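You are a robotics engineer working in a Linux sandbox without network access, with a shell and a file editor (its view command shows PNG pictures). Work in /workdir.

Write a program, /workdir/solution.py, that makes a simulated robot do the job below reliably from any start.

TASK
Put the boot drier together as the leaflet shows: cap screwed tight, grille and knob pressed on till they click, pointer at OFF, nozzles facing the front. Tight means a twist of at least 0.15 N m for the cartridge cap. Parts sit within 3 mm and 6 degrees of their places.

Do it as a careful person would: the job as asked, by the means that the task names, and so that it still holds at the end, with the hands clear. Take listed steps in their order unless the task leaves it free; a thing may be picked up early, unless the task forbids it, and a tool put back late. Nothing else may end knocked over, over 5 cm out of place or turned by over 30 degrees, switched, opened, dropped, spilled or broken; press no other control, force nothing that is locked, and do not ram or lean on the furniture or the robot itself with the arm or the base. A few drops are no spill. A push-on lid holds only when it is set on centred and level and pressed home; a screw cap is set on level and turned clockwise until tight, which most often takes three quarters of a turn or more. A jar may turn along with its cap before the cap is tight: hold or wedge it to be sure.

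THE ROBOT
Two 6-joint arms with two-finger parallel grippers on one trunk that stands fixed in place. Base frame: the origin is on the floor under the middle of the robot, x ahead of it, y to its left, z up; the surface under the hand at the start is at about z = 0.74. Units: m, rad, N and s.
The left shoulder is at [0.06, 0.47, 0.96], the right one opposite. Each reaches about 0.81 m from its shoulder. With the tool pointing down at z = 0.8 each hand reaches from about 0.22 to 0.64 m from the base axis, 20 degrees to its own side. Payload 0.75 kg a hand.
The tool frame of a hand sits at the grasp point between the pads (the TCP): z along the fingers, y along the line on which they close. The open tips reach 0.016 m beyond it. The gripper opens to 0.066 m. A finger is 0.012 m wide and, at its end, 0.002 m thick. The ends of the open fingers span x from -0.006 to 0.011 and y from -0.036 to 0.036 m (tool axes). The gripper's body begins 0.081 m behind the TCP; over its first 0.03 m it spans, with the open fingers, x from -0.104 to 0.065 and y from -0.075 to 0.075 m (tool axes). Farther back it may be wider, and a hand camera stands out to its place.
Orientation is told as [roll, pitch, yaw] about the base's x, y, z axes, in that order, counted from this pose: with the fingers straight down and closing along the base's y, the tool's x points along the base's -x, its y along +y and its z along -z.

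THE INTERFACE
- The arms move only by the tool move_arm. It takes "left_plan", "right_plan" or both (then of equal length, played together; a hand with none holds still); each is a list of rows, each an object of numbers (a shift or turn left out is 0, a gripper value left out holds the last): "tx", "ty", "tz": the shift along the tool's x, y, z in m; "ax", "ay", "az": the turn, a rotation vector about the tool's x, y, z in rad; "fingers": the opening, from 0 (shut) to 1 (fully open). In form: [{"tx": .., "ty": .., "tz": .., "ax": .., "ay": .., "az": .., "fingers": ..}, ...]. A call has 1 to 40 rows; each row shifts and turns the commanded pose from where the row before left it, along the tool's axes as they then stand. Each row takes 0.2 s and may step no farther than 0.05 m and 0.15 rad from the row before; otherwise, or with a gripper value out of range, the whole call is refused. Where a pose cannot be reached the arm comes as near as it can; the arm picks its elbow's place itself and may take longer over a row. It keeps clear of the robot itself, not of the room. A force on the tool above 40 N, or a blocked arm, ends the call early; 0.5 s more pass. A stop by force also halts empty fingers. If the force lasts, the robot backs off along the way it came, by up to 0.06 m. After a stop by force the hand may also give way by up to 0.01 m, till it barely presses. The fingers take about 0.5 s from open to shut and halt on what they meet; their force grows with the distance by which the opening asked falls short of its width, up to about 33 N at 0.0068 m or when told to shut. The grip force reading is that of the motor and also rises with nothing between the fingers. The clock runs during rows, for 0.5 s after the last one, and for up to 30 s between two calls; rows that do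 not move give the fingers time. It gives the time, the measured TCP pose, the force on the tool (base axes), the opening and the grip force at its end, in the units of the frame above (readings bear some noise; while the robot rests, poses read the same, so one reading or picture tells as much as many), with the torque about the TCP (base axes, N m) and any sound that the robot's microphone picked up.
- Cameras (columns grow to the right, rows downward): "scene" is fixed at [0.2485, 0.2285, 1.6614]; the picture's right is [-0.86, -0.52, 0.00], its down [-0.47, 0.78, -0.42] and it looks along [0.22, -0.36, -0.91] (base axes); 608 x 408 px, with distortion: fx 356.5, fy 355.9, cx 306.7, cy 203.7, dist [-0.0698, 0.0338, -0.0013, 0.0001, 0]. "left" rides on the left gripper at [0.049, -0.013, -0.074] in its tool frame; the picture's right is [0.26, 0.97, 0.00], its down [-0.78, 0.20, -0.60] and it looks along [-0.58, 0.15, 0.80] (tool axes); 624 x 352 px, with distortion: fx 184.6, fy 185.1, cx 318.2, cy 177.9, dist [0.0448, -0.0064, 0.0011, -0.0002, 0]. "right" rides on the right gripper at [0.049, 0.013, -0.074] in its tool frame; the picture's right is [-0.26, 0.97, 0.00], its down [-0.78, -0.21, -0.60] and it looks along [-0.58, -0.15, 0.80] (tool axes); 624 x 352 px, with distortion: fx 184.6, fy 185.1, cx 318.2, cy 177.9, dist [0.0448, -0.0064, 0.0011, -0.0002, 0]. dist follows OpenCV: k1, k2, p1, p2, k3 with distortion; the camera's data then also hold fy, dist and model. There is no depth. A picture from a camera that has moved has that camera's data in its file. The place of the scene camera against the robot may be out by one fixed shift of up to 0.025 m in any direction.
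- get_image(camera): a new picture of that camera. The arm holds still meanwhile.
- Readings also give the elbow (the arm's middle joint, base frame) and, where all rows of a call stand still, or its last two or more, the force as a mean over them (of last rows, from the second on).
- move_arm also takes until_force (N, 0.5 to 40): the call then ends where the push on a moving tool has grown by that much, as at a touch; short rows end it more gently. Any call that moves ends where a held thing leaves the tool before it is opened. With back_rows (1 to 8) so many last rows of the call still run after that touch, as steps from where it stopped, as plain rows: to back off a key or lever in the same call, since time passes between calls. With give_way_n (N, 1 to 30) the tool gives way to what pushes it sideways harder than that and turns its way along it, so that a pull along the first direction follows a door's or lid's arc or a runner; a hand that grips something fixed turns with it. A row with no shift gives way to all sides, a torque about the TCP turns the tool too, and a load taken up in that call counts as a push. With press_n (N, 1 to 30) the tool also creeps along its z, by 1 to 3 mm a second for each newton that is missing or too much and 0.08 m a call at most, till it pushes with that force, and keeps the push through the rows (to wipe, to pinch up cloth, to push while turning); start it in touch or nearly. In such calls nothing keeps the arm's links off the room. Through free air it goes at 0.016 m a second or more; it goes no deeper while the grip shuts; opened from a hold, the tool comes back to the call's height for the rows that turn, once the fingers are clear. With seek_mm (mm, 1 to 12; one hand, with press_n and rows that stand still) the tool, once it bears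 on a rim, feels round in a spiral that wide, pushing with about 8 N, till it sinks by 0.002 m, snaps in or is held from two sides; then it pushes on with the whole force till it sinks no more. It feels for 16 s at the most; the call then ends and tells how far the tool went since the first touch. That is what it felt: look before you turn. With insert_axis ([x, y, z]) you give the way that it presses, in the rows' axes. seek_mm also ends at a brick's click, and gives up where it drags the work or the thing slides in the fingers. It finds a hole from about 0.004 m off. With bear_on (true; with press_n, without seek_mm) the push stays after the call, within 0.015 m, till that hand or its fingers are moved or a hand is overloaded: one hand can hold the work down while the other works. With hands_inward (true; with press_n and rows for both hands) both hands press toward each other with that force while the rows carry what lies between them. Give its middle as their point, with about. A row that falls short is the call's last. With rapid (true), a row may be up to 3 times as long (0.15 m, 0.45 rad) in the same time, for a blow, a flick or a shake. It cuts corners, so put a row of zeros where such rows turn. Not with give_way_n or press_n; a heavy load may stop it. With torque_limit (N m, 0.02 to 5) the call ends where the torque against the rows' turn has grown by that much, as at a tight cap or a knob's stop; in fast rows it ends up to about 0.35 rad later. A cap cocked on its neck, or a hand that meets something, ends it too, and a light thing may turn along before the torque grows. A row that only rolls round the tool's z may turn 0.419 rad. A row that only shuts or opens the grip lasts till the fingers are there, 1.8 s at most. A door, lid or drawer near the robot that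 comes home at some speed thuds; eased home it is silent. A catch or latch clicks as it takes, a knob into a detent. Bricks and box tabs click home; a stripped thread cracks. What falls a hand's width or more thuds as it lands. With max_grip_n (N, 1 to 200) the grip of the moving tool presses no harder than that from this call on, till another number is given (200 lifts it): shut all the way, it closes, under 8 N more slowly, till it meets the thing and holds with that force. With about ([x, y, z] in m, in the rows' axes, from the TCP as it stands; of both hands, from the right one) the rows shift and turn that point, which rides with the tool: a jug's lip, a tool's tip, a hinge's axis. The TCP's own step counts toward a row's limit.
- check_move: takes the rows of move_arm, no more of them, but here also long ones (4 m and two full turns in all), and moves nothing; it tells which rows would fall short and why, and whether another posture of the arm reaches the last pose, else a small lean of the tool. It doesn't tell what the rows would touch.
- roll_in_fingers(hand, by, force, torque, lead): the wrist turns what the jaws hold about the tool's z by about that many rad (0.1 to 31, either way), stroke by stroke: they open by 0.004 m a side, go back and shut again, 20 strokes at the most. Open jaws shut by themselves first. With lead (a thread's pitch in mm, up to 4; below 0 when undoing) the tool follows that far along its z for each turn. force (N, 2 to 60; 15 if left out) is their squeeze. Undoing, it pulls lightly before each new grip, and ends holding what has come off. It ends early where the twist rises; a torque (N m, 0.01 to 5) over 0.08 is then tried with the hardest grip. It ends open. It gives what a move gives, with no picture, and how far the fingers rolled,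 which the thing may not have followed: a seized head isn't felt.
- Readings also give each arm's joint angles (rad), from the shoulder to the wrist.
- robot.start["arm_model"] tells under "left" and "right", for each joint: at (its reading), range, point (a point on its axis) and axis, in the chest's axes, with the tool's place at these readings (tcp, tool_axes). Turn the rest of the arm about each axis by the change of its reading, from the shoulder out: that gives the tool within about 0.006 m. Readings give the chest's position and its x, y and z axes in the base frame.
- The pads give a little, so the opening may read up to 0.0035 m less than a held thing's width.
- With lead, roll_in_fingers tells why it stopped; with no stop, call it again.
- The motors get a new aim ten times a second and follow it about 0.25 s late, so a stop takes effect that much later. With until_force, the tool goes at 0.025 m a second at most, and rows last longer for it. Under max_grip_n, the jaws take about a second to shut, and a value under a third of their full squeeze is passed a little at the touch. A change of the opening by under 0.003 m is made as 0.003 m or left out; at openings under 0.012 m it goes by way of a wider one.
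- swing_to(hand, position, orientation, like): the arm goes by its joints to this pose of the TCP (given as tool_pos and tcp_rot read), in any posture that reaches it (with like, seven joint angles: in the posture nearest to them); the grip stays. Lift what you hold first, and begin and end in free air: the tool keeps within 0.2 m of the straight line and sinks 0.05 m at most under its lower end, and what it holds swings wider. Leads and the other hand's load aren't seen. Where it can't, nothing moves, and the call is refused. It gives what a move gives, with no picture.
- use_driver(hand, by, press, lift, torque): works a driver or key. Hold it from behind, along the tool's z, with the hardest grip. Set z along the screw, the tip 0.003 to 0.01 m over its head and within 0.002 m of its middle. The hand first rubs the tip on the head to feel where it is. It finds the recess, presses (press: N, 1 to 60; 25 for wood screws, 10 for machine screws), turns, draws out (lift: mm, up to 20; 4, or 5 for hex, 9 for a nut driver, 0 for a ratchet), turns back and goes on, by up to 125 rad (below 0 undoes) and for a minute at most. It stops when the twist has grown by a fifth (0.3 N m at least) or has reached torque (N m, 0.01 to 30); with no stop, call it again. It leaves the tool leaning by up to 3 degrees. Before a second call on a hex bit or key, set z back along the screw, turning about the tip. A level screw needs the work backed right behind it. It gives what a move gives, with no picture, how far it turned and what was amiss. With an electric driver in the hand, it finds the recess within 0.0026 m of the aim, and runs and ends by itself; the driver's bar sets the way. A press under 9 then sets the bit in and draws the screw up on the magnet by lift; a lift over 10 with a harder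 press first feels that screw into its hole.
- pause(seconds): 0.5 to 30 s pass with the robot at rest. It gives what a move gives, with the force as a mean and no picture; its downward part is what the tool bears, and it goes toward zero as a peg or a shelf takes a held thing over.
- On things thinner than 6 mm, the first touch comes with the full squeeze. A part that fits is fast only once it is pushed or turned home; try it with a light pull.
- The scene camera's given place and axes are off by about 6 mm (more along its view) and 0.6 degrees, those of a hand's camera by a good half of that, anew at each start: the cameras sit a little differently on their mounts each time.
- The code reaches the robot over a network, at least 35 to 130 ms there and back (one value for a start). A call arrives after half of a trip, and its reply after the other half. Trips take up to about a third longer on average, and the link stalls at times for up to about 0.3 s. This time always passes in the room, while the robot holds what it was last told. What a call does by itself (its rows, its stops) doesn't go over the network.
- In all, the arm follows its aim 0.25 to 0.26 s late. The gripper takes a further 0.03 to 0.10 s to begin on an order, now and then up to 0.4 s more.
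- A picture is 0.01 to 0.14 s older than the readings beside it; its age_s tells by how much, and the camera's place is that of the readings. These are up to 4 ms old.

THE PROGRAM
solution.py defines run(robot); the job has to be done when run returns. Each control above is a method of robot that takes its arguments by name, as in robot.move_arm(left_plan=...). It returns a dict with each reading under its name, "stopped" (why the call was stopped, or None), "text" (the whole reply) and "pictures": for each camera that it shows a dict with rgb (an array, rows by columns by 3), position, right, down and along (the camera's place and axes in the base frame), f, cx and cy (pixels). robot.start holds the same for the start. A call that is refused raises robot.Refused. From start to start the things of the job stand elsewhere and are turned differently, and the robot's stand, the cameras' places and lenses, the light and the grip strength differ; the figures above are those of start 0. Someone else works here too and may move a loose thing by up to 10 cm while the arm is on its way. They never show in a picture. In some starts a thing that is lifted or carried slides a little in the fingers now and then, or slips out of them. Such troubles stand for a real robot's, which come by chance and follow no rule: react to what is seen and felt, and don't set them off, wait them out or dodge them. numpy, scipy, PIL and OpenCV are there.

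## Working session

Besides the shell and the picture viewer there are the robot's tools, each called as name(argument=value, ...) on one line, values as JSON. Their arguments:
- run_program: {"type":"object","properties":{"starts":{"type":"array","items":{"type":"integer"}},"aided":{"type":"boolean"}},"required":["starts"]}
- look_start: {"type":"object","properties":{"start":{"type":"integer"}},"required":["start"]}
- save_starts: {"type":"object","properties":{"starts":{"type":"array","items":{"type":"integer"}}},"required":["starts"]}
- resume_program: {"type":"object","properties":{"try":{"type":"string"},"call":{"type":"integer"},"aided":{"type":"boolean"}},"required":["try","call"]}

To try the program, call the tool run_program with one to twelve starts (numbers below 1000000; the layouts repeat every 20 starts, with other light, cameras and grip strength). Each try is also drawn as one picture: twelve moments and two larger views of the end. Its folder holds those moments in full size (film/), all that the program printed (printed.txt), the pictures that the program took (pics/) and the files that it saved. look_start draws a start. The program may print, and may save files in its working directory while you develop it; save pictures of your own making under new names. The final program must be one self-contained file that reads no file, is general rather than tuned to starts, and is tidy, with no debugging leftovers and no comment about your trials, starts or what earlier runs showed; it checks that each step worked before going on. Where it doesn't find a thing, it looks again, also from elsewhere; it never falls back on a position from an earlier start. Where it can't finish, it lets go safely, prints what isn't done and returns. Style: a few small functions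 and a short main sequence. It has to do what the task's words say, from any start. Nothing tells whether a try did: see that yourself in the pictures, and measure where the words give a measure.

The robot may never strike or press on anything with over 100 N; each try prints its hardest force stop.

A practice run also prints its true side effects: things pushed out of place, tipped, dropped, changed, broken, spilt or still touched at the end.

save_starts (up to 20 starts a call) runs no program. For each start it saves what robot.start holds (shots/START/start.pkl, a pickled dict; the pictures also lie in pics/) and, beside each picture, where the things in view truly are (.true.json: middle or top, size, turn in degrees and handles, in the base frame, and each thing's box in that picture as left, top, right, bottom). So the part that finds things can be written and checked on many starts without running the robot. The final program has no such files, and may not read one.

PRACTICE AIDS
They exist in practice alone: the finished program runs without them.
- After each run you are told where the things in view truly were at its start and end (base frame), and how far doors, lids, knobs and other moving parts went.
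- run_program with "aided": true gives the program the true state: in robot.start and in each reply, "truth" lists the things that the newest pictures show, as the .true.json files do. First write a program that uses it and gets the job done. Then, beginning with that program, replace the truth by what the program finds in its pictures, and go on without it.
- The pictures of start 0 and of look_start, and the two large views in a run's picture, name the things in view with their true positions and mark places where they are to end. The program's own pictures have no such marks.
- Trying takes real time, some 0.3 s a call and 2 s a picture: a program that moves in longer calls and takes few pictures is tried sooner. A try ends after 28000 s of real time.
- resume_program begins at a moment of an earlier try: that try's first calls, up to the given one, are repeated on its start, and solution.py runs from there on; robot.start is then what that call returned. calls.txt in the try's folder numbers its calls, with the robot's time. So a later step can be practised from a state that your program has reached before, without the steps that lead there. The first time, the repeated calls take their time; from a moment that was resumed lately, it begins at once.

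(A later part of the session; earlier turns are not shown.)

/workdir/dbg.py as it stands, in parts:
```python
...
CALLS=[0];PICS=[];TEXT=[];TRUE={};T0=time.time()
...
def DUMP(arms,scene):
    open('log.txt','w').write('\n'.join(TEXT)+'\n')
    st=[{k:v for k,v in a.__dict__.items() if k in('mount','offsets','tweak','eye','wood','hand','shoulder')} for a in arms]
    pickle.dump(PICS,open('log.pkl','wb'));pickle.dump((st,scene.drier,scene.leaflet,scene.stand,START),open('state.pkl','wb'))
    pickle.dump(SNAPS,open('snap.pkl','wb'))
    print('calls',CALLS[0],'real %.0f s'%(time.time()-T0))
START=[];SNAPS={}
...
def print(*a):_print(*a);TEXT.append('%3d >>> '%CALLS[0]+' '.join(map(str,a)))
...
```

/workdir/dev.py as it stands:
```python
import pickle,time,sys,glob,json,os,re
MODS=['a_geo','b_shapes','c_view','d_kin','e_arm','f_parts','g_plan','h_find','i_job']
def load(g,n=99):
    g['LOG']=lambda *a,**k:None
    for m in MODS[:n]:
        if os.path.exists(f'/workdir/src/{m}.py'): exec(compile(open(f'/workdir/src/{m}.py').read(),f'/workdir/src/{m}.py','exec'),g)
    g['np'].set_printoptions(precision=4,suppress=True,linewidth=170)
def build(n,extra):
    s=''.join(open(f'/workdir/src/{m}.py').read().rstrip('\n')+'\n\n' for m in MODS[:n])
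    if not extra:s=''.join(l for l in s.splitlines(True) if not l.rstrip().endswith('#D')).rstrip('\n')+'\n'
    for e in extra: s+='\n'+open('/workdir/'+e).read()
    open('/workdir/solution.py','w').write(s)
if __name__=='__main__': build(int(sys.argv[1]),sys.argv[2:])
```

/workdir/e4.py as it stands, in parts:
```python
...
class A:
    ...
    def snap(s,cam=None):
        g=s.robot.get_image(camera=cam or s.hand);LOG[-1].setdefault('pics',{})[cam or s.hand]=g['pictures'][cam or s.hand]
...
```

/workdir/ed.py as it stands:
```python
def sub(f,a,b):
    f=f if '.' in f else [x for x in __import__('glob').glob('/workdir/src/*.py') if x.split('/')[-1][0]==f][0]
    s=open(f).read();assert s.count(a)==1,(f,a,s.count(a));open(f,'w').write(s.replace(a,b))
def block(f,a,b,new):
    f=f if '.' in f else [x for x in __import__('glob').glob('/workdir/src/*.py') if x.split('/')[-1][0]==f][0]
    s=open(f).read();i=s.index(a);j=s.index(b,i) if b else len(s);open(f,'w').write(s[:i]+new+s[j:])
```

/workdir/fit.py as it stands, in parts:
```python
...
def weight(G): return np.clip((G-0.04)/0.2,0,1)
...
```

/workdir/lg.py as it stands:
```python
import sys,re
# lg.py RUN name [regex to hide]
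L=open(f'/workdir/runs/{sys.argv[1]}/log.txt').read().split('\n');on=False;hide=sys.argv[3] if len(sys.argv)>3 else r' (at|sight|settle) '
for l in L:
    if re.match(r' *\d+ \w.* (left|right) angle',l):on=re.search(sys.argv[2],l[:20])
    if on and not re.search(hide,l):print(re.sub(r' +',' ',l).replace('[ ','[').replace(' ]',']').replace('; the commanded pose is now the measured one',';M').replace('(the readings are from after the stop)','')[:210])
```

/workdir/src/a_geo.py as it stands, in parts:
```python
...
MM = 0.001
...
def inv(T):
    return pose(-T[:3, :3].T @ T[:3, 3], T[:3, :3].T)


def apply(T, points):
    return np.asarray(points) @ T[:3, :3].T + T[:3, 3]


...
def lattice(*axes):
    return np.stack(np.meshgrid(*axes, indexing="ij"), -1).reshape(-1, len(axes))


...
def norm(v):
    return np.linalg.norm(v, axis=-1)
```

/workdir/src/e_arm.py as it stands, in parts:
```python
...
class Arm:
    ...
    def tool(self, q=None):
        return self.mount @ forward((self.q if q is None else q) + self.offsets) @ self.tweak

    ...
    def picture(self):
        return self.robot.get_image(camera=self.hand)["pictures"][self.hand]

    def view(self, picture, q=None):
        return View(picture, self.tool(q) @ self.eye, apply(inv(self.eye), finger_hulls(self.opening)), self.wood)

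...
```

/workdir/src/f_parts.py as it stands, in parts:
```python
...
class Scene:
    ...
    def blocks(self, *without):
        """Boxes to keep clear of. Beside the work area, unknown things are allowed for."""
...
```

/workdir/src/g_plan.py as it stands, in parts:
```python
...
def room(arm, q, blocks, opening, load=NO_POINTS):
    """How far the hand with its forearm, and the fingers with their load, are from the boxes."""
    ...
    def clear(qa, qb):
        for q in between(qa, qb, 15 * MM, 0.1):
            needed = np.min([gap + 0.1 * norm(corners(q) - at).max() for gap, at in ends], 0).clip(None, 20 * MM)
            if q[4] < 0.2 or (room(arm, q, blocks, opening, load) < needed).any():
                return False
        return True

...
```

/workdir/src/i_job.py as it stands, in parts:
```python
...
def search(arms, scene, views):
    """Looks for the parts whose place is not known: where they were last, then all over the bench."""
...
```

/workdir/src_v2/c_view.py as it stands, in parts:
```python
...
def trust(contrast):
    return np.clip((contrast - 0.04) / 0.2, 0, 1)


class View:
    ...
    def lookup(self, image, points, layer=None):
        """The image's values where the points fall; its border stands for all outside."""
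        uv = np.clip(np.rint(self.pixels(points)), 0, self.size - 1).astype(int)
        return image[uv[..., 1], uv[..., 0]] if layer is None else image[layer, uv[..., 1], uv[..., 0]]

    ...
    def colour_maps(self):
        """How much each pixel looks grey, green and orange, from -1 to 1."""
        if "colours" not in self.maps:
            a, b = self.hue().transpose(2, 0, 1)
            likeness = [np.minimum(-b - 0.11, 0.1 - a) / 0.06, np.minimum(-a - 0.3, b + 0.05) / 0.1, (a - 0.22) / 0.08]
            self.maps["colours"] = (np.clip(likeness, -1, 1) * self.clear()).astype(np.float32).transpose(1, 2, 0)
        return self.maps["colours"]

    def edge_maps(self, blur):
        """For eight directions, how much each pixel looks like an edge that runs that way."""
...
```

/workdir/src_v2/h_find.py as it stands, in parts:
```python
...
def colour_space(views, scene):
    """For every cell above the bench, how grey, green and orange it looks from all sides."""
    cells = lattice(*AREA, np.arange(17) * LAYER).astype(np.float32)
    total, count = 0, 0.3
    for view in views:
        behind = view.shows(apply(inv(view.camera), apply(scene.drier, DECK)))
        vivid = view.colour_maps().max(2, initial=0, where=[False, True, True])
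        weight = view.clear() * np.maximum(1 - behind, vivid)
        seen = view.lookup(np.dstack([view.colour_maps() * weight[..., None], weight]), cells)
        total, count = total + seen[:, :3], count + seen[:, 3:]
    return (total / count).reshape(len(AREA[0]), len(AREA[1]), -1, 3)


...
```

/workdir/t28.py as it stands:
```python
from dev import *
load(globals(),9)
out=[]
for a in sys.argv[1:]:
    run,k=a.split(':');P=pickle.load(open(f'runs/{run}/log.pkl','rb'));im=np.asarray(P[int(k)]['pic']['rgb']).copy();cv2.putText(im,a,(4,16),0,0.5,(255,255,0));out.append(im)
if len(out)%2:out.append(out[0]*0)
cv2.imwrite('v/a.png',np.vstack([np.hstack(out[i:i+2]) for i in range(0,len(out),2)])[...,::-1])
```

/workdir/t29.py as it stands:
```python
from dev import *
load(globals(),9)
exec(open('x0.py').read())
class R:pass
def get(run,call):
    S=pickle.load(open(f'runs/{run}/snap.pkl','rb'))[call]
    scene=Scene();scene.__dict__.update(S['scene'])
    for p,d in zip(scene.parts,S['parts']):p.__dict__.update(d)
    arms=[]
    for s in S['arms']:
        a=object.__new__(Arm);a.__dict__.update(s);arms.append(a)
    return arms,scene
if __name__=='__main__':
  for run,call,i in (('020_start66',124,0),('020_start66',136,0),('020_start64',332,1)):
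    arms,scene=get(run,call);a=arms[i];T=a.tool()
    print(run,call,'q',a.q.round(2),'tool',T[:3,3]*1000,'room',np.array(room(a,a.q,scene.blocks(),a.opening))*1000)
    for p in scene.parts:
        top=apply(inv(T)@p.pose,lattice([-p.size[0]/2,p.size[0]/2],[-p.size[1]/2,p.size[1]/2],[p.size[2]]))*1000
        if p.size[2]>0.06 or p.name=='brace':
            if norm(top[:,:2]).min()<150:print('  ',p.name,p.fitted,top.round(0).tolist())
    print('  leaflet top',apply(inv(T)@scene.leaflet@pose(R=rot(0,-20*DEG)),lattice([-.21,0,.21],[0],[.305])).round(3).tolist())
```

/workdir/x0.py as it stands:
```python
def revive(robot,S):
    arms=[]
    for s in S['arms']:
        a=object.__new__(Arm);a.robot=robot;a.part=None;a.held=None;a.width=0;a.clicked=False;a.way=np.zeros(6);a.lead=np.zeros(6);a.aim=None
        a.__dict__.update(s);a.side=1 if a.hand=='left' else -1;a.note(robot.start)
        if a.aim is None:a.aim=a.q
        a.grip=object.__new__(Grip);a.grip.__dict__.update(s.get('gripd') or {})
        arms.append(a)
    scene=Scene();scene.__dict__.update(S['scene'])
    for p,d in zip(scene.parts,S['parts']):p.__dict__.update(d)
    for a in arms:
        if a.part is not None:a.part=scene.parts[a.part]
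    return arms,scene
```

```bash
cd /workdir; ls -la runs/024_start105; cat runs/024_start105/printed.txt; tail -5 runs/024_start105/calls.txt; free -m; cat /sys/fs/cgroup/memory.max /sys/fs/cgroup/memory.peak /sys/fs/cgroup/memory.events 2>/dev/null; df -h /workdir | tail -1; ps aux --sort=-rss | head -5 | cut -c1-160
```

```text
total 1552
drwxr-xr-x  4 agent agent    4096 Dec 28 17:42 .
drwxr-xr-x 69 agent agent    4096 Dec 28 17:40 ..
-rw-r--r--  1 agent agent     611 Jan  1  1970 calls.txt
drwxr-xr-x  2 agent agent    4096 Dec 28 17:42 film
-rw-r--r--  1 agent agent 1484360 Jan  1  1970 film.png
drwxr-xr-x  2 agent agent    4096 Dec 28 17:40 pics
-rw-r--r--  1 agent agent       0 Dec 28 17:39 printed.txt
-rw-r--r--  1 agent agent   79452 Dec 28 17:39 solution.py
28 56.8 s move_arm
29 57.0 s get_image
30 60.3 s move_arm
31 60.6 s get_image
32 64.9 s move_arm
               total        used        free      shared  buff/cache   available
Mem:            3984         343        3289          13         582        3641
Swap:              0           0           0
/dev/vda        252G  5.5G   76G   7% /
USER       PID %CPU %MEM    VSZ   RSS TTY      STAT START   TIME COMMAND
root         1  0.3  0.3  65476 13416 ?        S<Ll 13:07   1:07 /process_api --firecracker-init --addr 0.0.0.0:2024 --max-ws-buffer-size 32768 --block-local-co
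agent     5668  0.0  0.1   7112  4236 ?        R    17:59   0:00 ps aux --sort=-rss
agent     5670  0.0  0.0   7696  3336 ?        S    17:59   0:00 cut -c1-160
```

```bash
cd /workdir; cat src/c_view.py
```

```text
# ---------------------------------------------------------------- seeing

NO_TRIANGLES = np.zeros((0, 3, 3))
GREY, GREEN, ORANGE = range(3)


def hidden(eye, points, triangles):
    """Which points lie behind any of the triangles, seen from the eye."""
    rays = points - eye
    a, b, c = (triangles[:, k] - eye for k in range(3))
    volume = np.einsum("ij,ij->i", a, np.cross(b, c))
    u, v, w = (rays @ (np.cross(p, q) * np.sign(volume)[:, None]).T for p, q in ((a, b), (b, c), (c, a)))
    total = u + v + w
    within = np.minimum(np.minimum(u, v), w) > 1e-5 * total
    return (within & (np.abs(volume) < total * (1 - 1.2 * MM / norm(rays))[:, None])).any(1)


def trust(contrast):
    return np.clip((contrast - 0.04) / 0.2, 0, 1)


class View:
    """A hand camera's picture, with the camera's pose and what the fingers hide."""

    def __init__(self, picture, camera, fingers=NO_TRIANGLES, wood=(0, 0)):
        self.picture, self.camera, self.fingers, self.wood = picture, camera, fingers, wood
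        self.rgb = np.asarray(picture["rgb"], np.float32)
        self.image = cv2.GaussianBlur(np.sqrt(self.rgb + 8), (0, 0), 0.6)
        self.size = np.array(self.rgb.shape[1::-1])
        self.focal = np.array([picture["f"], picture.get("fy", picture["f"])])
        self.centre = np.array([picture["cx"], picture["cy"]])
        self.distortion = np.array(picture.get("dist", np.zeros(5)), float)
        self.maps = {}

    def pixels(self, points):
        p = apply(inv(self.camera), points)
        xy = p[..., :2] / np.maximum(p[..., 2:], 1e-4)
        x, y = xy[..., 0], xy[..., 1]
        k1, k2, p1, p2, k3 = self.distortion
        r2 = np.minimum(x * x + y * y, 4.5)
        gain = 1 + r2 * (k1 + r2 * (k2 + r2 * k3))
        return np.stack([x * gain + 2 * p1 * x * y + p2 * (r2 + 2 * x * x),
                         y * gain + 2 * p2 * x * y + p1 * (r2 + 2 * y * y)], -1) * self.focal + self.centre

    def sees(self, points, screens=NO_TRIANGLES):
        """Which points are in the picture and behind neither a finger nor a screen."""
        uv = self.pixels(points)
        seen = (uv > 3).all(-1) & (uv < self.size - 4).all(-1)
        screens = np.concatenate([screens, apply(self.camera, self.fingers)])
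        seen[seen] = ~hidden(self.camera[:3, 3], points[seen], screens)
        return seen

    def lookup(self, image, points, layer=None):
        """The image's values where the points fall; its border stands for all outside."""
        uv = np.clip(np.rint(self.pixels(points)), 0, self.size - 1).astype(int)
        return image[uv[..., 1], uv[..., 0]] if layer is None else image[layer, uv[..., 1], uv[..., 0]]

    def shows(self, triangles):
        """Map that is 1 where the picture shows any of the triangles (given in the camera's frame)."""
        w, h = self.size // 4
        uv = (lattice(np.arange(h), np.arange(w))[:, None, ::-1] + 0.5) * 4
        lens = np.array([[self.focal[0], 0, self.centre[0]], [0, self.focal[1], self.centre[1]], [0, 0, 1]])
        rays = np.c_[cv2.undistortPoints(uv, lens, self.distortion)[:, 0], np.ones(w * h)]
        covered = hidden(np.zeros(3), rays, triangles).reshape(h, w).astype(np.float32)
        return cv2.resize(covered, tuple(map(int, self.size)), interpolation=cv2.INTER_NEAREST)

    def clear(self):
        """Map that is 1 where the picture shows the room, and 0 on the fingers and its border."""
        if "clear" not in self.maps:
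            self.maps["clear"] = np.pad(1 - self.shows(self.fingers)[1:-1, 1:-1], 1)
        return self.maps["clear"]

    def hue(self):
        """Maps of red against green and of green against blue, counted from the bench's wood."""
        return -np.diff(np.log(self.image), axis=2) * 2 - self.wood

    def colour_maps(self):
        """How much each pixel looks grey, green and orange, from -1 to 1."""
        if "colours" not in self.maps:
            a, b = self.hue().transpose(2, 0, 1)
            likeness = [np.minimum(-b - 0.11, 0.1 - a) / 0.06, np.minimum(-a - 0.3, b + 0.05) / 0.1, (a - 0.22) / 0.08]
            self.maps["colours"] = (np.clip(likeness, -1, 1) * self.clear()).astype(np.float32).transpose(1, 2, 0)
        return self.maps["colours"]

    def edge_maps(self, blur):
        """For eight directions, how much each pixel looks like an edge that runs that way."""
        if blur not in self.maps:
            gx, gy = (cv2.Sobel(self.image, cv2.CV_32F, k, 1 - k) / 8 for k in (1, 0))
            xx, xy, yy = (gx * gx).mean(2), (gx * gy).mean(2), (gy * gy).mean(2)
            strength, angle = trust(np.sqrt(xx + yy)) * self.clear(), np.arctan2(2 * xy, xx - yy) / 2
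            layers = [(strength * np.cos(angle - k * np.pi / 8) ** 8).astype(np.float32) for k in range(8)]
            self.maps[blur] = self.clear() * np.array(
                [cv2.GaussianBlur(m, (0, 0), blur) - cv2.GaussianBlur(m, (0, 0), 10) for m in layers])
        return self.maps[blur]

    def edge_points(self, shape, T, screens=NO_TRIANGLES, step=2.5, cull=True):
        """Points on the shape's edges that show, in its own frame, and their normals in the picture."""
        to_eye = apply(inv(T), self.camera[:3, 3]) - (shape.a + shape.b) / 2
        one, other = ((face * to_eye).sum(1) > 0 for face in (shape.face_a, shape.face_b))
        shows = np.where(shape.kind == VALLEY, one & other, (shape.kind == RIDGE) | (one != other))
        a, along = shape.a[shows], (shape.b - shape.a)[shows]
        count = np.minimum(norm(self.pixels(apply(T, a + along)) - self.pixels(apply(T, a))), 400) / step
        ends = np.r_[0, np.cumsum(count)]
        marks = np.arange(0.5, ends[-1])
        k = np.searchsorted(ends, marks) - 1
        points, along = a[k] + along[k] * ((marks - ends[k]) / count[k])[:, None], along[k]
        placed, own = apply(T, points), apply(T, shape.triangles)
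        keep = (self.sees(placed, np.concatenate([screens, own])) if cull
                else ~hidden(self.camera[:3, 3], placed, own))
        points, along = points[keep], along[keep]
        tangent = self.pixels(apply(T, points + 1e-3 * along)) - self.pixels(apply(T, points))
        return points, tangent[:, ::-1] * [-1, 1] / (norm(tangent)[:, None] + 1e-12)

    def edges_near(self, uv, normal, reach):
        """Distance along each normal to the likeliest edge within reach, and that edge's weight."""
        s = np.arange(-reach - 1, reach + 1.01, 0.5)
        profile = 0
        for aside in (-1.2, 0, 1.2):
            at = uv[:, None] + normal[:, None] * s[:, None] + aside * (normal[:, None, ::-1] * [1, -1])
            profile += cv2.remap(self.image, at.astype(np.float32), None, cv2.INTER_CUBIC,
                                 borderMode=cv2.BORDER_REPLICATE) / 3
        slope = np.sqrt(((profile[:, 2:] - profile[:, :-2]) ** 2).mean(2))
        left, mid, right, s = slope[:, :-2], slope[:, 1:-1], slope[:, 2:], s[2:-2]
        merit = ((mid >= left) & (mid > right)) * np.sqrt(mid) * np.exp(-0.5 * (s / (0.7 * reach)) ** 2)
        best, found = (np.arange(len(uv)), merit.argmax(1)), merit.max(1) > 0
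        nudge = 0.25 * (left - right)[best] / np.minimum((left - 2 * mid + right)[best], -1e-9)
        return (s[best[1]] + nudge) * found, trust(mid[best]) * found


class Fit:
    """A shape's pose fitted to a view, from a first guess.

    slack is how far the pose may plausibly lie from the expected one: three shifts and three
    turns along the axes of the frame pivot (given in the shape's frame).
    """

    def __init__(self, view, shape, guess, slack, screens=NO_TRIANGLES, reaches=(4, 3, 2, 2),
                 pivot=np.eye(4), expected=None):
        home = (guess if expected is None else expected) @ pivot
        frame, prior = guess @ pivot, 1 / np.square(slack)
        self.pose, self.score, self.count, self.weight = guess, 0.0, 0, np.zeros((6, 6))
        for reach in reaches:
            points, normal = view.edge_points(shape, frame @ inv(pivot), screens)
            if len(points) < 12:
                return
            points = apply(inv(pivot), points)
            uv = view.pixels(apply(frame, points))
            distance, weight = view.edges_near(uv, normal, reach)
            moved = [view.pixels(apply(frame @ twist(x), points)) for x in np.eye(6) * 1e-5]
            slopes = ((moved - uv) * normal).sum(2).T / 1e-5
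            off, step = untwist(inv(home) @ frame), np.zeros(6)
            for _ in range(5):
                w = weight / (1 + ((distance - slopes @ step) / (0.3 * reach)) ** 2) ** 2
                information = slopes.T @ (w[:, None] * slopes)
                step = np.linalg.solve(information + np.diag(prior), slopes.T @ (w * distance) - prior * off)
            frame = frame @ twist(step)
        self.pose, self.count, self.weight = frame @ inv(pivot), len(points), information
        self.score = float((weight * np.exp(-0.5 * ((distance - slopes @ step) / 0.6) ** 2)).mean())


def likely_poses(views, shape, guesses, shifts, screens=NO_TRIANGLES, keep=4, blur=1.5, cull=True):
    """The guesses, each shifted in every given way, that best match the pictures' edges."""
    ranked = []
    for T in guesses:
        merit = np.zeros(len(shifts))
        for view in views:
            points, normal = view.edge_points(shape, T, screens, 4, cull)
            way = np.rint(np.arctan2(normal[:, 1], normal[:, 0]) * 8 / np.pi).astype(int) % 8
            merit += view.lookup(view.edge_maps(blur), apply(T, points) + shifts[:, None], way).sum(1)
        for _ in range(2):
            shift = shifts[merit.argmax()]
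            ranked.append((merit.max(), pose(shift) @ T))
            merit[norm(shifts - shift) < 3.5 * MM] = -np.inf
    return [T for _, T in sorted(ranked, key=lambda r: -r[0])[:keep]]


def best_fit(view, shape, guesses, slack, screens=NO_TRIANGLES, **options):
    fits = [Fit(view, shape, T, slack, screens, **options) for T in guesses]
    return max(fits, key=lambda fit: fit.score * fit.count ** 0.5)
```

```bash
cd /workdir; cat > e14.py <<'EOF'
from ed import *
block('c','def hidden(','def trust(','''def in_batches(function, rows, size):
    """The function of the rows, worked out a few rows at a time."""
    return np.concatenate([function(batch) for batch in np.array_split(rows, len(rows) // size + 1)])


def hidden(eye, points, triangles):
    """Which points lie behind any of the triangles, seen from the eye."""
    a, b, c = (triangles[:, k] - eye for k in range(3))
    volume = np.einsum("ij,ij->i", a, np.cross(b, c))
    sides = [(np.cross(p, q) * np.sign(volume)[:, None]).T for p, q in ((a, b), (b, c), (c, a))]

    def blocked(rays):
        u, v, w = (rays @ side for side in sides)
        total = u + v + w
        within = np.minimum(np.minimum(u, v), w) > 1e-5 * total
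        return (within & (np.abs(volume) < total * (1 - 1.2 * MM / norm(rays))[:, None])).any(1)
    return in_batches(blocked, points - eye, 50000 // (len(triangles) + 1) + 1)


''')
sub('c','''        self.rgb = np.asarray(picture["rgb"], np.float32)
        self.image = cv2.GaussianBlur(np.sqrt(self.rgb + 8), (0, 0), 0.6)
        self.size = np.array(self.rgb.shape[1::-1])
''','''        self.image = cv2.GaussianBlur(np.sqrt(np.asarray(picture["rgb"], np.float32) + 8), (0, 0), 0.6)
        self.size = np.array(self.image.shape[1::-1])
''')
sub('c','''            self.maps[blur] = self.clear() * np.array(
                [cv2.GaussianBlur(m, (0, 0), blur) - cv2.GaussianBlur(m, (0, 0), 10) for m in layers])
''','''            self.maps[blur] = np.array([(cv2.GaussianBlur(m, (0, 0), blur) - cv2.GaussianBlur(m, (0, 0), 10)) * self.clear()
                                        for m in layers], np.float16)
''')
sub('c','''            merit += view.lookup(view.edge_maps(blur), apply(T, points) + shifts[:, None], way).sum(1)
''','''            maps, placed = view.edge_maps(blur), apply(T, points)
            merit += in_batches(lambda some: view.lookup(maps, placed + some[:, None], way).sum(1, float), shifts, 100)
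''')
sub('h','''        seen = view.lookup(np.dstack([view.colour_maps() * weight[..., None], weight]), cells)
''','''        image = np.dstack([view.colour_maps() * weight[..., None], weight])
        seen = in_batches(lambda some: view.lookup(image, some), cells, 20000)
''')
sub('dbg.py',"print('calls',CALLS[0],'real %.0f s'%(time.time()-T0))","print('calls',CALLS[0],'real %.0f s'%(time.time()-T0),'cpu %.0f'%time.process_time(),'MB',__import__('resource').getrusage(0).ru_maxrss//1024)")
EOF
python3 e14.py; grep -n "\.rgb" src/*; python3 lg.py 024_start107 "nozzle" " (at|settle|drier|held) " | cut -c1-150; echo; python3 lg.py 024_start108 "grille" " (at|sight|settle) "| cut -c1-150;  echo; python3 lg.py 024_start110 "knob" " (at|sight|settle|drier) "| cut -c1-150; grep -B4 -A3 "limit at" runs/024_start101/log.txt | cut -c1-150
```

```text
329 shoe nozzle right angle 90 w 50 h 12 aside 0 ahead 0 lean 8 open 66 cost 0.2 to [80. 40.1 172. 0.]
332 sight 0.75 211 [-0.4 -0.4 0.2 -0.3 -0. -0.4] #74
334 sight 0.83 243 [0.1 -0.1 0.8 -0.1 -0.1 -0.2] #75
336 sight 0.77 288 [-0.2 -0.1 0.5 -0. -0.1 0.] #76
338 sight 0.73 349 [0.2 0.1 0.1 0.1 0.1 0.] #77
340 shut 48.8 of 49.5
348 dip [0.9 -0.2 -11.6] [14.2, 9.8, 1.8]
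350 lower 0.9 [14.2, 8.5, 9.7]
353 after 0.78 231 [0.2 -0.6 0.5 0.2 0.3 0.] other 0.78 233 [0.1 -0.7 1. 0.3 0.3 0.1] #80
353 shoe nozzle left angle 90 w 50 h 12 aside 0 ahead 0 lean 15 open 66 cost 3.3 to [-280. -20. 0. 45.]
357 sight 0.29 185 [3.4 -0.5 0.1 -0.1 0. 11.5] #81
357 >>> Trying again: the shoe nozzle is no longer where it was
363 find shoe nozzle 0.79 [-175.6 -28.1 -0. -21.4]
363 shoe nozzle left angle 270 w 46 h 36 aside 0 ahead 0 lean -15 open 62 cost 4.5 to [-280. -140. 0. 67.5]
367 sight 0.83 98 [1.2 -0.6 0.3 0.2 -0. 0.8] #82
369 sight 0.86 114 [-0.5 0.1 -0.2 0.1 0. 0.1] #83
371 sight 0.84 124 [-0.1 -0.3 0.2 -0.2 0. -0.2] #84
373 sight 0.83 91 [-0.2 0.4 0.3 0. -0.1 0.1] #85
376 shoe nozzle left angle 90 w 46 h 36 aside 0 ahead 0 lean 15 open 62 cost 4.5 to [-280. -20. 0. 45.]
379 sight 0.81 190 [-0.9 0.7 0.1 -0.2 -0.1 0.2] #86
381 sight 0.77 213 [0.4 -0.3 0.5 -0. -0.1 -0.2] #87
383 sight 0.82 244 [0.2 -0.2 0.2 0. -0.1 -0.2] #88
385 sight 0.80 286 [-0.3 -0.2 -0.1 -0. -0. -0.] #89
389 shoe nozzle left angle 270 w 46 h 36 aside 0 ahead 0 lean -8 open 62 cost 4.4 to [-280. -140. 0. 90.]
392 sight 0.66 117 [1.1 -0.2 0.3 0.1 -0. 0.5] #90
394 sight 0.83 82 [0.1 0. -0.4 -0.2 0. 0.1] #91
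396 sight 0.82 108 [-1.5 1. 1.2 0.1 0. -0.1] #92
398 sight 0.81 117 [0.7 -0.3 -1.4 0.2 0.1 -0.1] #93
402 shoe nozzle left angle 90 w 46 h 36 aside 0 ahead 0 lean 22 open 62 cost 4.3 to [-280. -20. 0. 45.]
405 sight 0.78 195 [-0.8 -0.8 -0.1 -0.2 -0.1 -0.3] #94
407 sight 0.77 222 [0.5 0.3 0.2 -0. -0.1 -0.1] #95
409 sight 0.76 258 [-0.2 -0.4 0.1 -0. 0. 0.1] #96
411 sight 0.78 288 [0.1 0.4 0.1 -0. -0. 0.] #97
414 shut 47.0 of 46.5
420 lower 0.9 [-0.2, -2.5, 16.3]
423 sight 0.85 208 [0.2 -0.5 0.6 -0.2 -0. -0.1] #99
423 shoe nozzle left angle 270 w 50 h 12 aside 0 ahead 0 lean -35 open 66 cost 1.6 to [-80. 40.1 172. 0.]
426 sight 0.61 204 [-0.4 -1.2 -0.1 0.2 0. 0.2] #100
428 sight 0.68 230 [0.9 0.3 -0.4 -0.1 0.1 -0.2] #101
430 sight 0.61 260 [-0.8 -0.1 0.5 -0.1 0. -0.] #102
432 sight 0.59 294 [0.1 0. 0.9 0. 0.1 -0.] #103
434 shut 49.0 of 49.5
441 dip [1.3 -1.9 -7.] [12.6, -16.4, 2.4]
443 lower 4.5 [10.7, -16.2, 6.5]
446 after 0.72 231 [0.5 -0.6 0.3 -0.3 0.5 -0.2] other 0.73 232 [0.5 -0.6 0.3 -0.4 0.6 -0.2] #106


 59 grille left angle 0 w 51 h 8 aside 0 ahead 0 lean -15 open 66 cost 0.7 to [0. 40.1 60.3 180.]
 70 shut 50.1 of 51.0
 73 held 0.80 650 [-0.1 0.1 -0. -0.2 0.1 -0.1] slid 0.80 650 [-0.1 0.1 -0. -0.2 0.2 -0.1] #11
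 73 drier 0.75 536 [-1.2 0.6 1.2 0.5 0. -0.]
 75 held 0.83 650 [-0. -0. 0. -0.1 -0. -0.] slid 0.83 650 [0. -0. 0. -0.1 -0. -0.] #12
 75 drier 0.69 561 [-1.3 0.5 1.1 0.4 0.1 -0.1]
 81 dip [1.5 0.7 -5.6] [-10.8, 15.9, 2.6]
 82 held 0.88 648 [-0. -0. -0. 0.3 -0.1 -0.] slid 0.88 648 [-0. -0. -0. 0.3 -0.2 -0.] #13
 82 drier 0.70 605 [-1.3 0.5 1.1 0.3 0.1 -0.1]
 82 askew -0.5 [-1.4 -0.8 4.4 0.1 -0.1 -0.5]
 83 press 14 [-2.9 42.8 83.4] [-3.4, 6.5, 18.8] False
 84 press 22 [-2.8 43. 83.2] [-0.7, 7.0, 24.2] False
 85 press 30 [-2.5 43.5 82.8] [-4.7, 11.5, 32.2] False
 88 on top right angle 210 w 0 h 23 aside 0 ahead 0 lean 0 open 0
 91 drier 0.80 633 [-1.4 0.4 0.3 0.1 -0.1 0.1]
 91 after 0.63 428 [-0.7 -1.3 0.3 0. -1.3 -0.7] other 0.94 422 [-3. -1.4 1.1 -0.1 -4.8 -0.6] #14
 93 drier 0.81 638 [-1.4 0.5 0.8 0.2 -0.1 -0.]
 93 after 0.65 389 [-0.7 -1.4 0.1 0.1 -1. -0.6] other 0.93 384 [-2.9 -1.5 1. -0. -4.7 -0.5] #15
 93 >>> Trying again: the grille doesn't sit right for pressing
 93 grille left angle 180 w 51 h 8 aside -8 ahead 0 lean 22 open 66 cost 0.6 to [0. 40.1 60.3 180.]
105 shut 50.1 of 51.0
108 held 0.89 616 [0.7 -0. -0.2 0. 0.1 0.1] slid 0.89 617 [0.8 -0. -0.2 0. 0.1 0.1] #20
108 drier 0.68 483 [-1.2 0.3 0.4 -0.3 -0.1 -0.3]
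110 held 0.88 616 [-0.2 -0. 0.1 -0. 0. -0.1] slid 0.88 617 [-0.2 -0. 0.1 -0. 0. -0.1] #21
110 drier 0.65 476 [-0.8 0.9 0.6 -0.3 0. -0.2]
115 dip [-1.2 1.8 -5.8] [-11.8, 14.0, 2.0]
116 held 0.92 618 [0.1 0. -0.1 0. -0.1 0.] slid 0.92 615 [0.2 0. -0.1 0. -0.1 0.] #22
116 drier 0.68 441 [-1. 1. 0.8 -0.3 0.1 -0.1]
116 askew 0.1 [0.9 -1.6 4.2 -0.3 -0.1 0.1]
117 [move_arm] heard: snap
117 press 14 [-10.4 41.7 83.7] [-6.8, 9.7, 19.2] True
121 drier 0.75 536 [-0.2 1.1 0.4 -0.2 0.2 -0.2]
121 after 0.93 402 [0.3 0.3 0.7 -0.2 0.2 0.2] other 0.93 402 [0.4 0.3 0.8 -0.3 0.1 0.2] #23

176 knob right angle 300 w 32 h 10 aside 0 ahead 0 lean 8 open 48 cost 0.3 to [97. -43.3 61. 0.]
188 shut 30.6 of 31.5
191 held 0.74 172 [-0.1 -0. 0.2 0.4 0.1 -0.1] slid 0.74 172 [-0.1 -0. 0.2 0.6 0. -0.1] #39
193 held 0.75 171 [-0.1 0. 0. 0.1 0.3 0.1] slid 0.75 171 [-0.1 0. -0. 0.2 0.3 0.1] #40
199 dip [0. 0.1 -2.] [-3.6, -5.4, 5.1]
200 [move_arm] the right tool went since the first touch: [-0.0019, -0.0007, -0.001]
200 seek [0.5 -2.3 -9.8]
201 held 0.67 175 [-1.6 -0. 0.7 -0.3 -0.8 2.6] slid 0.68 174 [-1.9 0.1 1.1 -0.3 -1.3 2.8] #41
201 askew 2.5 [-1.3 -0. 1.7 0.3 -0.4 2.5]
203 held 0.69 174 [-0.1 0. 0.2 -0.2 -0.3 0.2] slid 0.70 173 [-0.1 0. 0.2 -0.2 -0.4 0.2] #42
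203 askew -0.0 [-0.9 0. 1.7 -0.4 -0.2 -0.]
204 press 6 [96. -41.9 85.] [3.0, 4.6, 11.5] False
206 held 0.69 174 [-0. 0. 0.1 0. -0.1 0.] slid 0.70 174 [-0.1 0. 0.2 -0. -0.2 0.1] #43
206 askew -0.2 [-1.4 0.4 2. -0.2 -0.1 -0.2]
207 press 12 [96.2 -41.8 84.8] [-3.2, -6.3, 17.3] False
209 held 0.67 174 [0. 0. 0.1 -0. -0.1 0.1] slid 0.68 174 [0. 0. 0.1 -0. -0.2 0.] #44
209 askew -0.1 [-1.4 0.5 2.1 -0.2 -0.1 -0.1]
210 press 18 [96. -41.5 84.5] [-4.0, -8.0, 22.8] False
213 on top right angle 45 w 0 h 28 aside 0 ahead 0 lean 0 open 0
215 after 0.81 111 [0.8 -1. -0.7 0. 0. 8.9] other 0.84 110 [1.1 -0.9 -1.4 -0.2 -0.3 9.] #45
217 after 0.83 98 [0.5 -0.8 -0.5 -0. 0.1 7.8] other 0.86 96 [0.9 -0.7 -2. -0.5 0.2 8.2] #46
217 >>> Trying again: the knob doesn't sit right for pressing
217 knob right angle 180 w 32 h 10 aside 0 ahead 0 lean 0 open 48 cost 0.0 to [97. -43.3 61. 0.]
228 shut 29.7 of 31.5
231 held 0.85 149 [0.3 0. -0.4 -0.2 0.7 -0.2] slid 0.87 149 [0.4 -0. -0.5 -0.3 0.9 -0.3] #51
233 held 0.83 152 [0. -0. -0.2 -0.1 0.3 0.1] slid 0.83 152 [0.1 -0. -0.2 -0.1 0.4 0.1] #52
235 dip [-0.3 0.1 -1.1] [-3.3, -5.7, 8.2]
236 [move_arm] the right tool went since the first touch: [-0.0007, 0.0002, -0.0074] / stopped in row 3 (right hand): it sank and bears again, or is h
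236 seek [-0.4 -0.5 -8.5]
237 held 0.80 149 [-0.1 0.1 0.6 -0.1 -0.6 -0.8] slid 0.82 148 [0.1 0.1 0.5 -0. -1.1 -0.6] #53
237 askew -0.3 [-0.2 -0.8 1.2 -0. 0.4 -0.3]
238 press 6 [94.7 -41.5 84.9] [-1.2, -2.1, 11.2] False
240 held 0.81 151 [-0. 0. 0.1 -0. 0. -0.2] slid 0.81 151 [0. 0. 0.1 0. -0. -0.2] #54
240 askew -0.5 [-0.4 -0.9 1.2 0.1 0.5 -0.5]
241 press 12 [94.5 -41.4 84.7] [-2.3, -4.3, 17.0] False
243 held 0.82 151 [0. 0. 0. 0. 0.4 0.1] slid 0.81 150 [-0. 0. 0.1 -0. 0.6 0.2] #55
243 askew -0.4 [-0.4 -0.8 1. 0.2 0.2 -0.4]
244 press 18 [94.4 -41.3 84.7] [-4.6, -6.7, 24.5] False
247 on top right angle 45 w 0 h 28 aside 0 ahead 0 lean 0 open 0
249 after 0.85 109 [0.4 -1.1 -0.8 0.3 0. -0.1] other 0.86 105 [0.6 -0.9 -1.6 0.3 0. -0.5] #56
255 from [96.4 -41.8 105.9]
256 [move_arm] heard: snap
256 press 14 [94.2 -40.1 97.6] [-0.7, 1.0, 19.8] True
260 after 0.85 99 [0.2 -0.8 -0.4 -0. 0.1 -0.8] other 0.86 100 [0.3 -0.9 -0.6 -0.4 0.1 -0.4] #57
197     settle [ 2.4  2.2 -1.9]
198     settle [-1.3  1.6  3.2]
199     settle [ 0.6 -1.7 -4.4]
201    dip [-0.6  0.7 -2.3] [1.2, 4.7, 4.4]
202       [move_arm] the right tool went since the first touch: [-0.0008, -0.0001, -0.0004] / stopped in row 3 (right hand): the force on the tool pas
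202    seek [-1.7  0.  -7.4]
203    lower -1.0 [-0.9, -2.4, 12.7]
206    drier 0.90 851 [-1.3  1.6 -0.3  0.  -0.1 -0.1]
```

```bash
cd /workdir; cat > t31.py <<'EOF'
import glob,re,collections,numpy as np,sys
np.set_printoptions(precision=1,suppress=True,linewidth=170)
D=collections.defaultdict(list)
for f in sum([glob.glob(f'runs/{p}*/log.txt') for p in sys.argv[1:]],[]):
    cur=None;last=None
    for l in open(f):
        m=re.match(r' *\d+ (\w.*) (left|right) angle.* to \[(.*)\]',l)
        if m and 'on top' not in l:
            if last is not None:D[cur].append(last)
            cur=m[1];goal=np.array(m[3].split(),float);last=None
            if cur in('air duct','shoe nozzle'):cur+=' L' if goal[0]<0 else ' R'
        m=re.search(r'after [\d.]+ \d+ \[([^\]]*)\]',l)
        if m:
            x=np.array(m[1].split(),float);c,s=np.cos(np.radians(goal[3])),np.sin(np.radians(goal[3]));R=np.array([[c,-s],[s,c]]);last=np.r_[R@x[:2],x[2],R@x[3:5],x[5]]
        if 'Trying' in l:last=None
    if last is not None:D[cur].append(last)
for k,v in D.items():v=np.array(v);print('%-14s'%k,len(v),'mean',v.mean(0),'sd',v.std(0),'max',abs(v).max(0))
EOF
python3 t31.py 023 024 020; cat >> t29.py <<'EOF'
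def probe(run,call,i):
    arms,scene=get(run,call);a=arms[i];T=a.tool()
    print(run,call,'q',a.q.round(2),'tool',(T[:3,3]*1000).round(),'room',(np.array(room(a,a.q,scene.blocks(),a.opening))*1000).round(),'open',a.opening)
    for p in scene.parts:
        top=apply(inv(T)@p.pose,lattice([-p.size[0]/2,p.size[0]/2],[-p.size[1]/2,p.size[1]/2],[p.size[2]]))*1000
        if norm(top[:,:2]).min()<110:print('  ',p.name,p.fitted,top.round(0).astype(int).tolist())
EOF
python3 - <<'EOF'
from t29 import *
print(sorted(pickle.load(open('runs/024_start107/snap.pkl','rb')))[-10:])
EOF
grep -B3 "limit at" runs/024_start107/log.txt | grep -v Trying | cut -c1-100
```

```text
filter         29 mean [ 0.1  0.  -0.5  0.1  0.1  0.1] sd [0.3 0.4 0.6 0.2 0.2 0.2] max [0.8 1.  1.5 0.4 0.5 0.7]
grille         28 mean [ 0.  -0.   0.5  0.   0.   0.1] sd [0.2 0.3 0.4 0.2 0.2 0.4] max [0.4 0.6 1.3 0.5 0.4 1.4]
cartridge      28 mean [0.1 0.1 0.4 0.1 0.  0. ] sd [0.2 0.3 0.3 0.2 0.2 0. ] max [0.6 0.5 1.  0.5 0.3 0. ]
cap            27 mean [-0.1  0.1  0.2 -0.1  0.1  0. ] sd [0.1 0.1 0.3 0.1 0.2 0. ] max [0.3 0.3 1.  0.3 0.4 0. ]
drip catcher   27 mean [ 0.1 -0.   0.4  0.1 -0.   0.1] sd [0.4 0.4 0.4 0.1 0.3 0.2] max [0.9 0.8 1.8 0.6 0.7 0.5]
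knob           27 mean [ 0.2 -0.8  0.2  0.  -0.  -0. ] sd [0.2 0.2 0.3 0.2 0.3 0.9] max [0.6 1.3 0.7 0.4 0.6 3.3]
air duct R     27 mean [-0.1 -0.   0.  -0.2  0.  -0.1] sd [0.3 0.4 0.3 0.3 0.2 0.5] max [0.7 1.1 0.5 0.8 0.5 1.3]
air duct L     27 mean [-0.2  0.1  0.4 -0.1  0.  -0.1] sd [0.4 0.4 0.4 0.2 0.2 0.5] max [1.1 1.2 1.2 0.5 0.5 2.1]
brace          27 mean [ 0.1  0.2  0.7 -0.1  0.2 -0. ] sd [0.5 0.4 0.7 0.4 0.5 0.3] max [0.9 1.  1.9 0.8 1.7 0.6]
shoe nozzle L  27 mean [ 0.1  0.1  0.4  0.1 -0.2 -0. ] sd [0.4 0.7 0.5 0.6 0.3 0.3] max [1.  1.1 1.4 1.3 0.6 0.8]
shoe nozzle R  27 mean [-0.2 -0.1  0.5  0.1  0.1 -0.1] sd [0.4 0.6 0.6 0.5 0.3 0.4] max [1.2 1.2 2.3 1.8 0.8 1. ]
[353, 357, 363, 374, 376, 387, 389, 400, 402, 423]
371    sight 0.84 124 [-0.1 -0.3  0.2 -0.2  0.  -0.2] #84
372    at 16 [-0.  -2.9 -2.1]
373    sight 0.83 91 [-0.2  0.4  0.3  0.  -0.1  0.1] #85
374       [move_arm] stopped in row 6 (left hand): the force on the tool passed its limit at 40 N (t
374     settle [-0.  -3.4 11.1]
--
384    at 16 [-0.6  0.5  0.4]
385    sight 0.80 286 [-0.3 -0.2 -0.1 -0.  -0.  -0. ] #89
386     settle [-0.2 -1.3  8.2]
387       [move_arm] stopped in row 6 (left hand): the force on the tool passed its limit at 40 N (t
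387     settle [0.5 1.3 8.2]
--
397    at 16 [-0.1  1.6  0. ]
398    sight 0.81 117 [ 0.7 -0.3 -1.4  0.2  0.1 -0.1] #93
399     settle [ 0.3  2.3 10.3]
400       [move_arm] stopped in row 6 (left hand): the force on the tool passed its limit at 40 N (t
400     settle [-0.2  2.8 10.6]
```

```bash
cd /workdir; python3 - <<'EOF'
from t29 import *
for c in (374,387,400):probe('024_start107',c,0)
EOF
python3 t28.py 024_start107:85 024_start107:89 024_start107:93 024_start107:97
```

```text
024_start107 374 q [-0.81  0.63  1.57  0.13  0.71  2.67] tool [-177.  -37.   61.] room [40.  3.] open 0.0643
   cartridge True [[17, 68, -16], [39, 59, -10], [26, 91, -14], [48, 82, -8]]
   cap True [[8, 64, -26], [45, 48, -16], [23, 103, -22], [61, 86, -13]]
   shoe nozzle False [[-12, -26, -12], [31, -27, -1], [-10, 24, -12], [33, 23, -1]]
024_start107 387 q [-0.8   0.64  1.55  0.12  0.69 -0.46] tool [-176.  -28.   60.] room [26.  3.] open 0.0643
   cartridge True [[-8, -71, -19], [-30, -62, -12], [-17, -94, -16], [-39, -85, -10]]
   cap True [[1, -67, -29], [-37, -51, -19], [-15, -105, -24], [-52, -90, -14]]
   brace True [[-212, -230, -58], [-176, -245, -68], [-134, -32, -81], [-99, -47, -90]]
   shoe nozzle False [[19, 24, -16], [-24, 26, -5], [18, -25, -16], [-25, -24, -4]]
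024_start107 400 q [-0.78  0.68  1.44  0.04  0.86  2.74] tool [-177.  -29.   61.] room [31.  2.] open 0.0645
   cartridge True [[6, 72, -18], [29, 63, -15], [15, 95, -17], [38, 86, -13]]
   cap True [[-4, 67, -28], [35, 52, -22], [11, 106, -25], [50, 91, -19]]
   air duct True [[144, 82, -111], [111, 96, -116], [126, 36, -114], [93, 49, -119]]
   brace True [[201, 232, -82], [165, 247, -87], [124, 33, -94], [88, 48, -100]]
   shoe nozzle False [[-19, -24, -12], [24, -24, -6], [-18, 26, -12], [25, 26, -6]]
```

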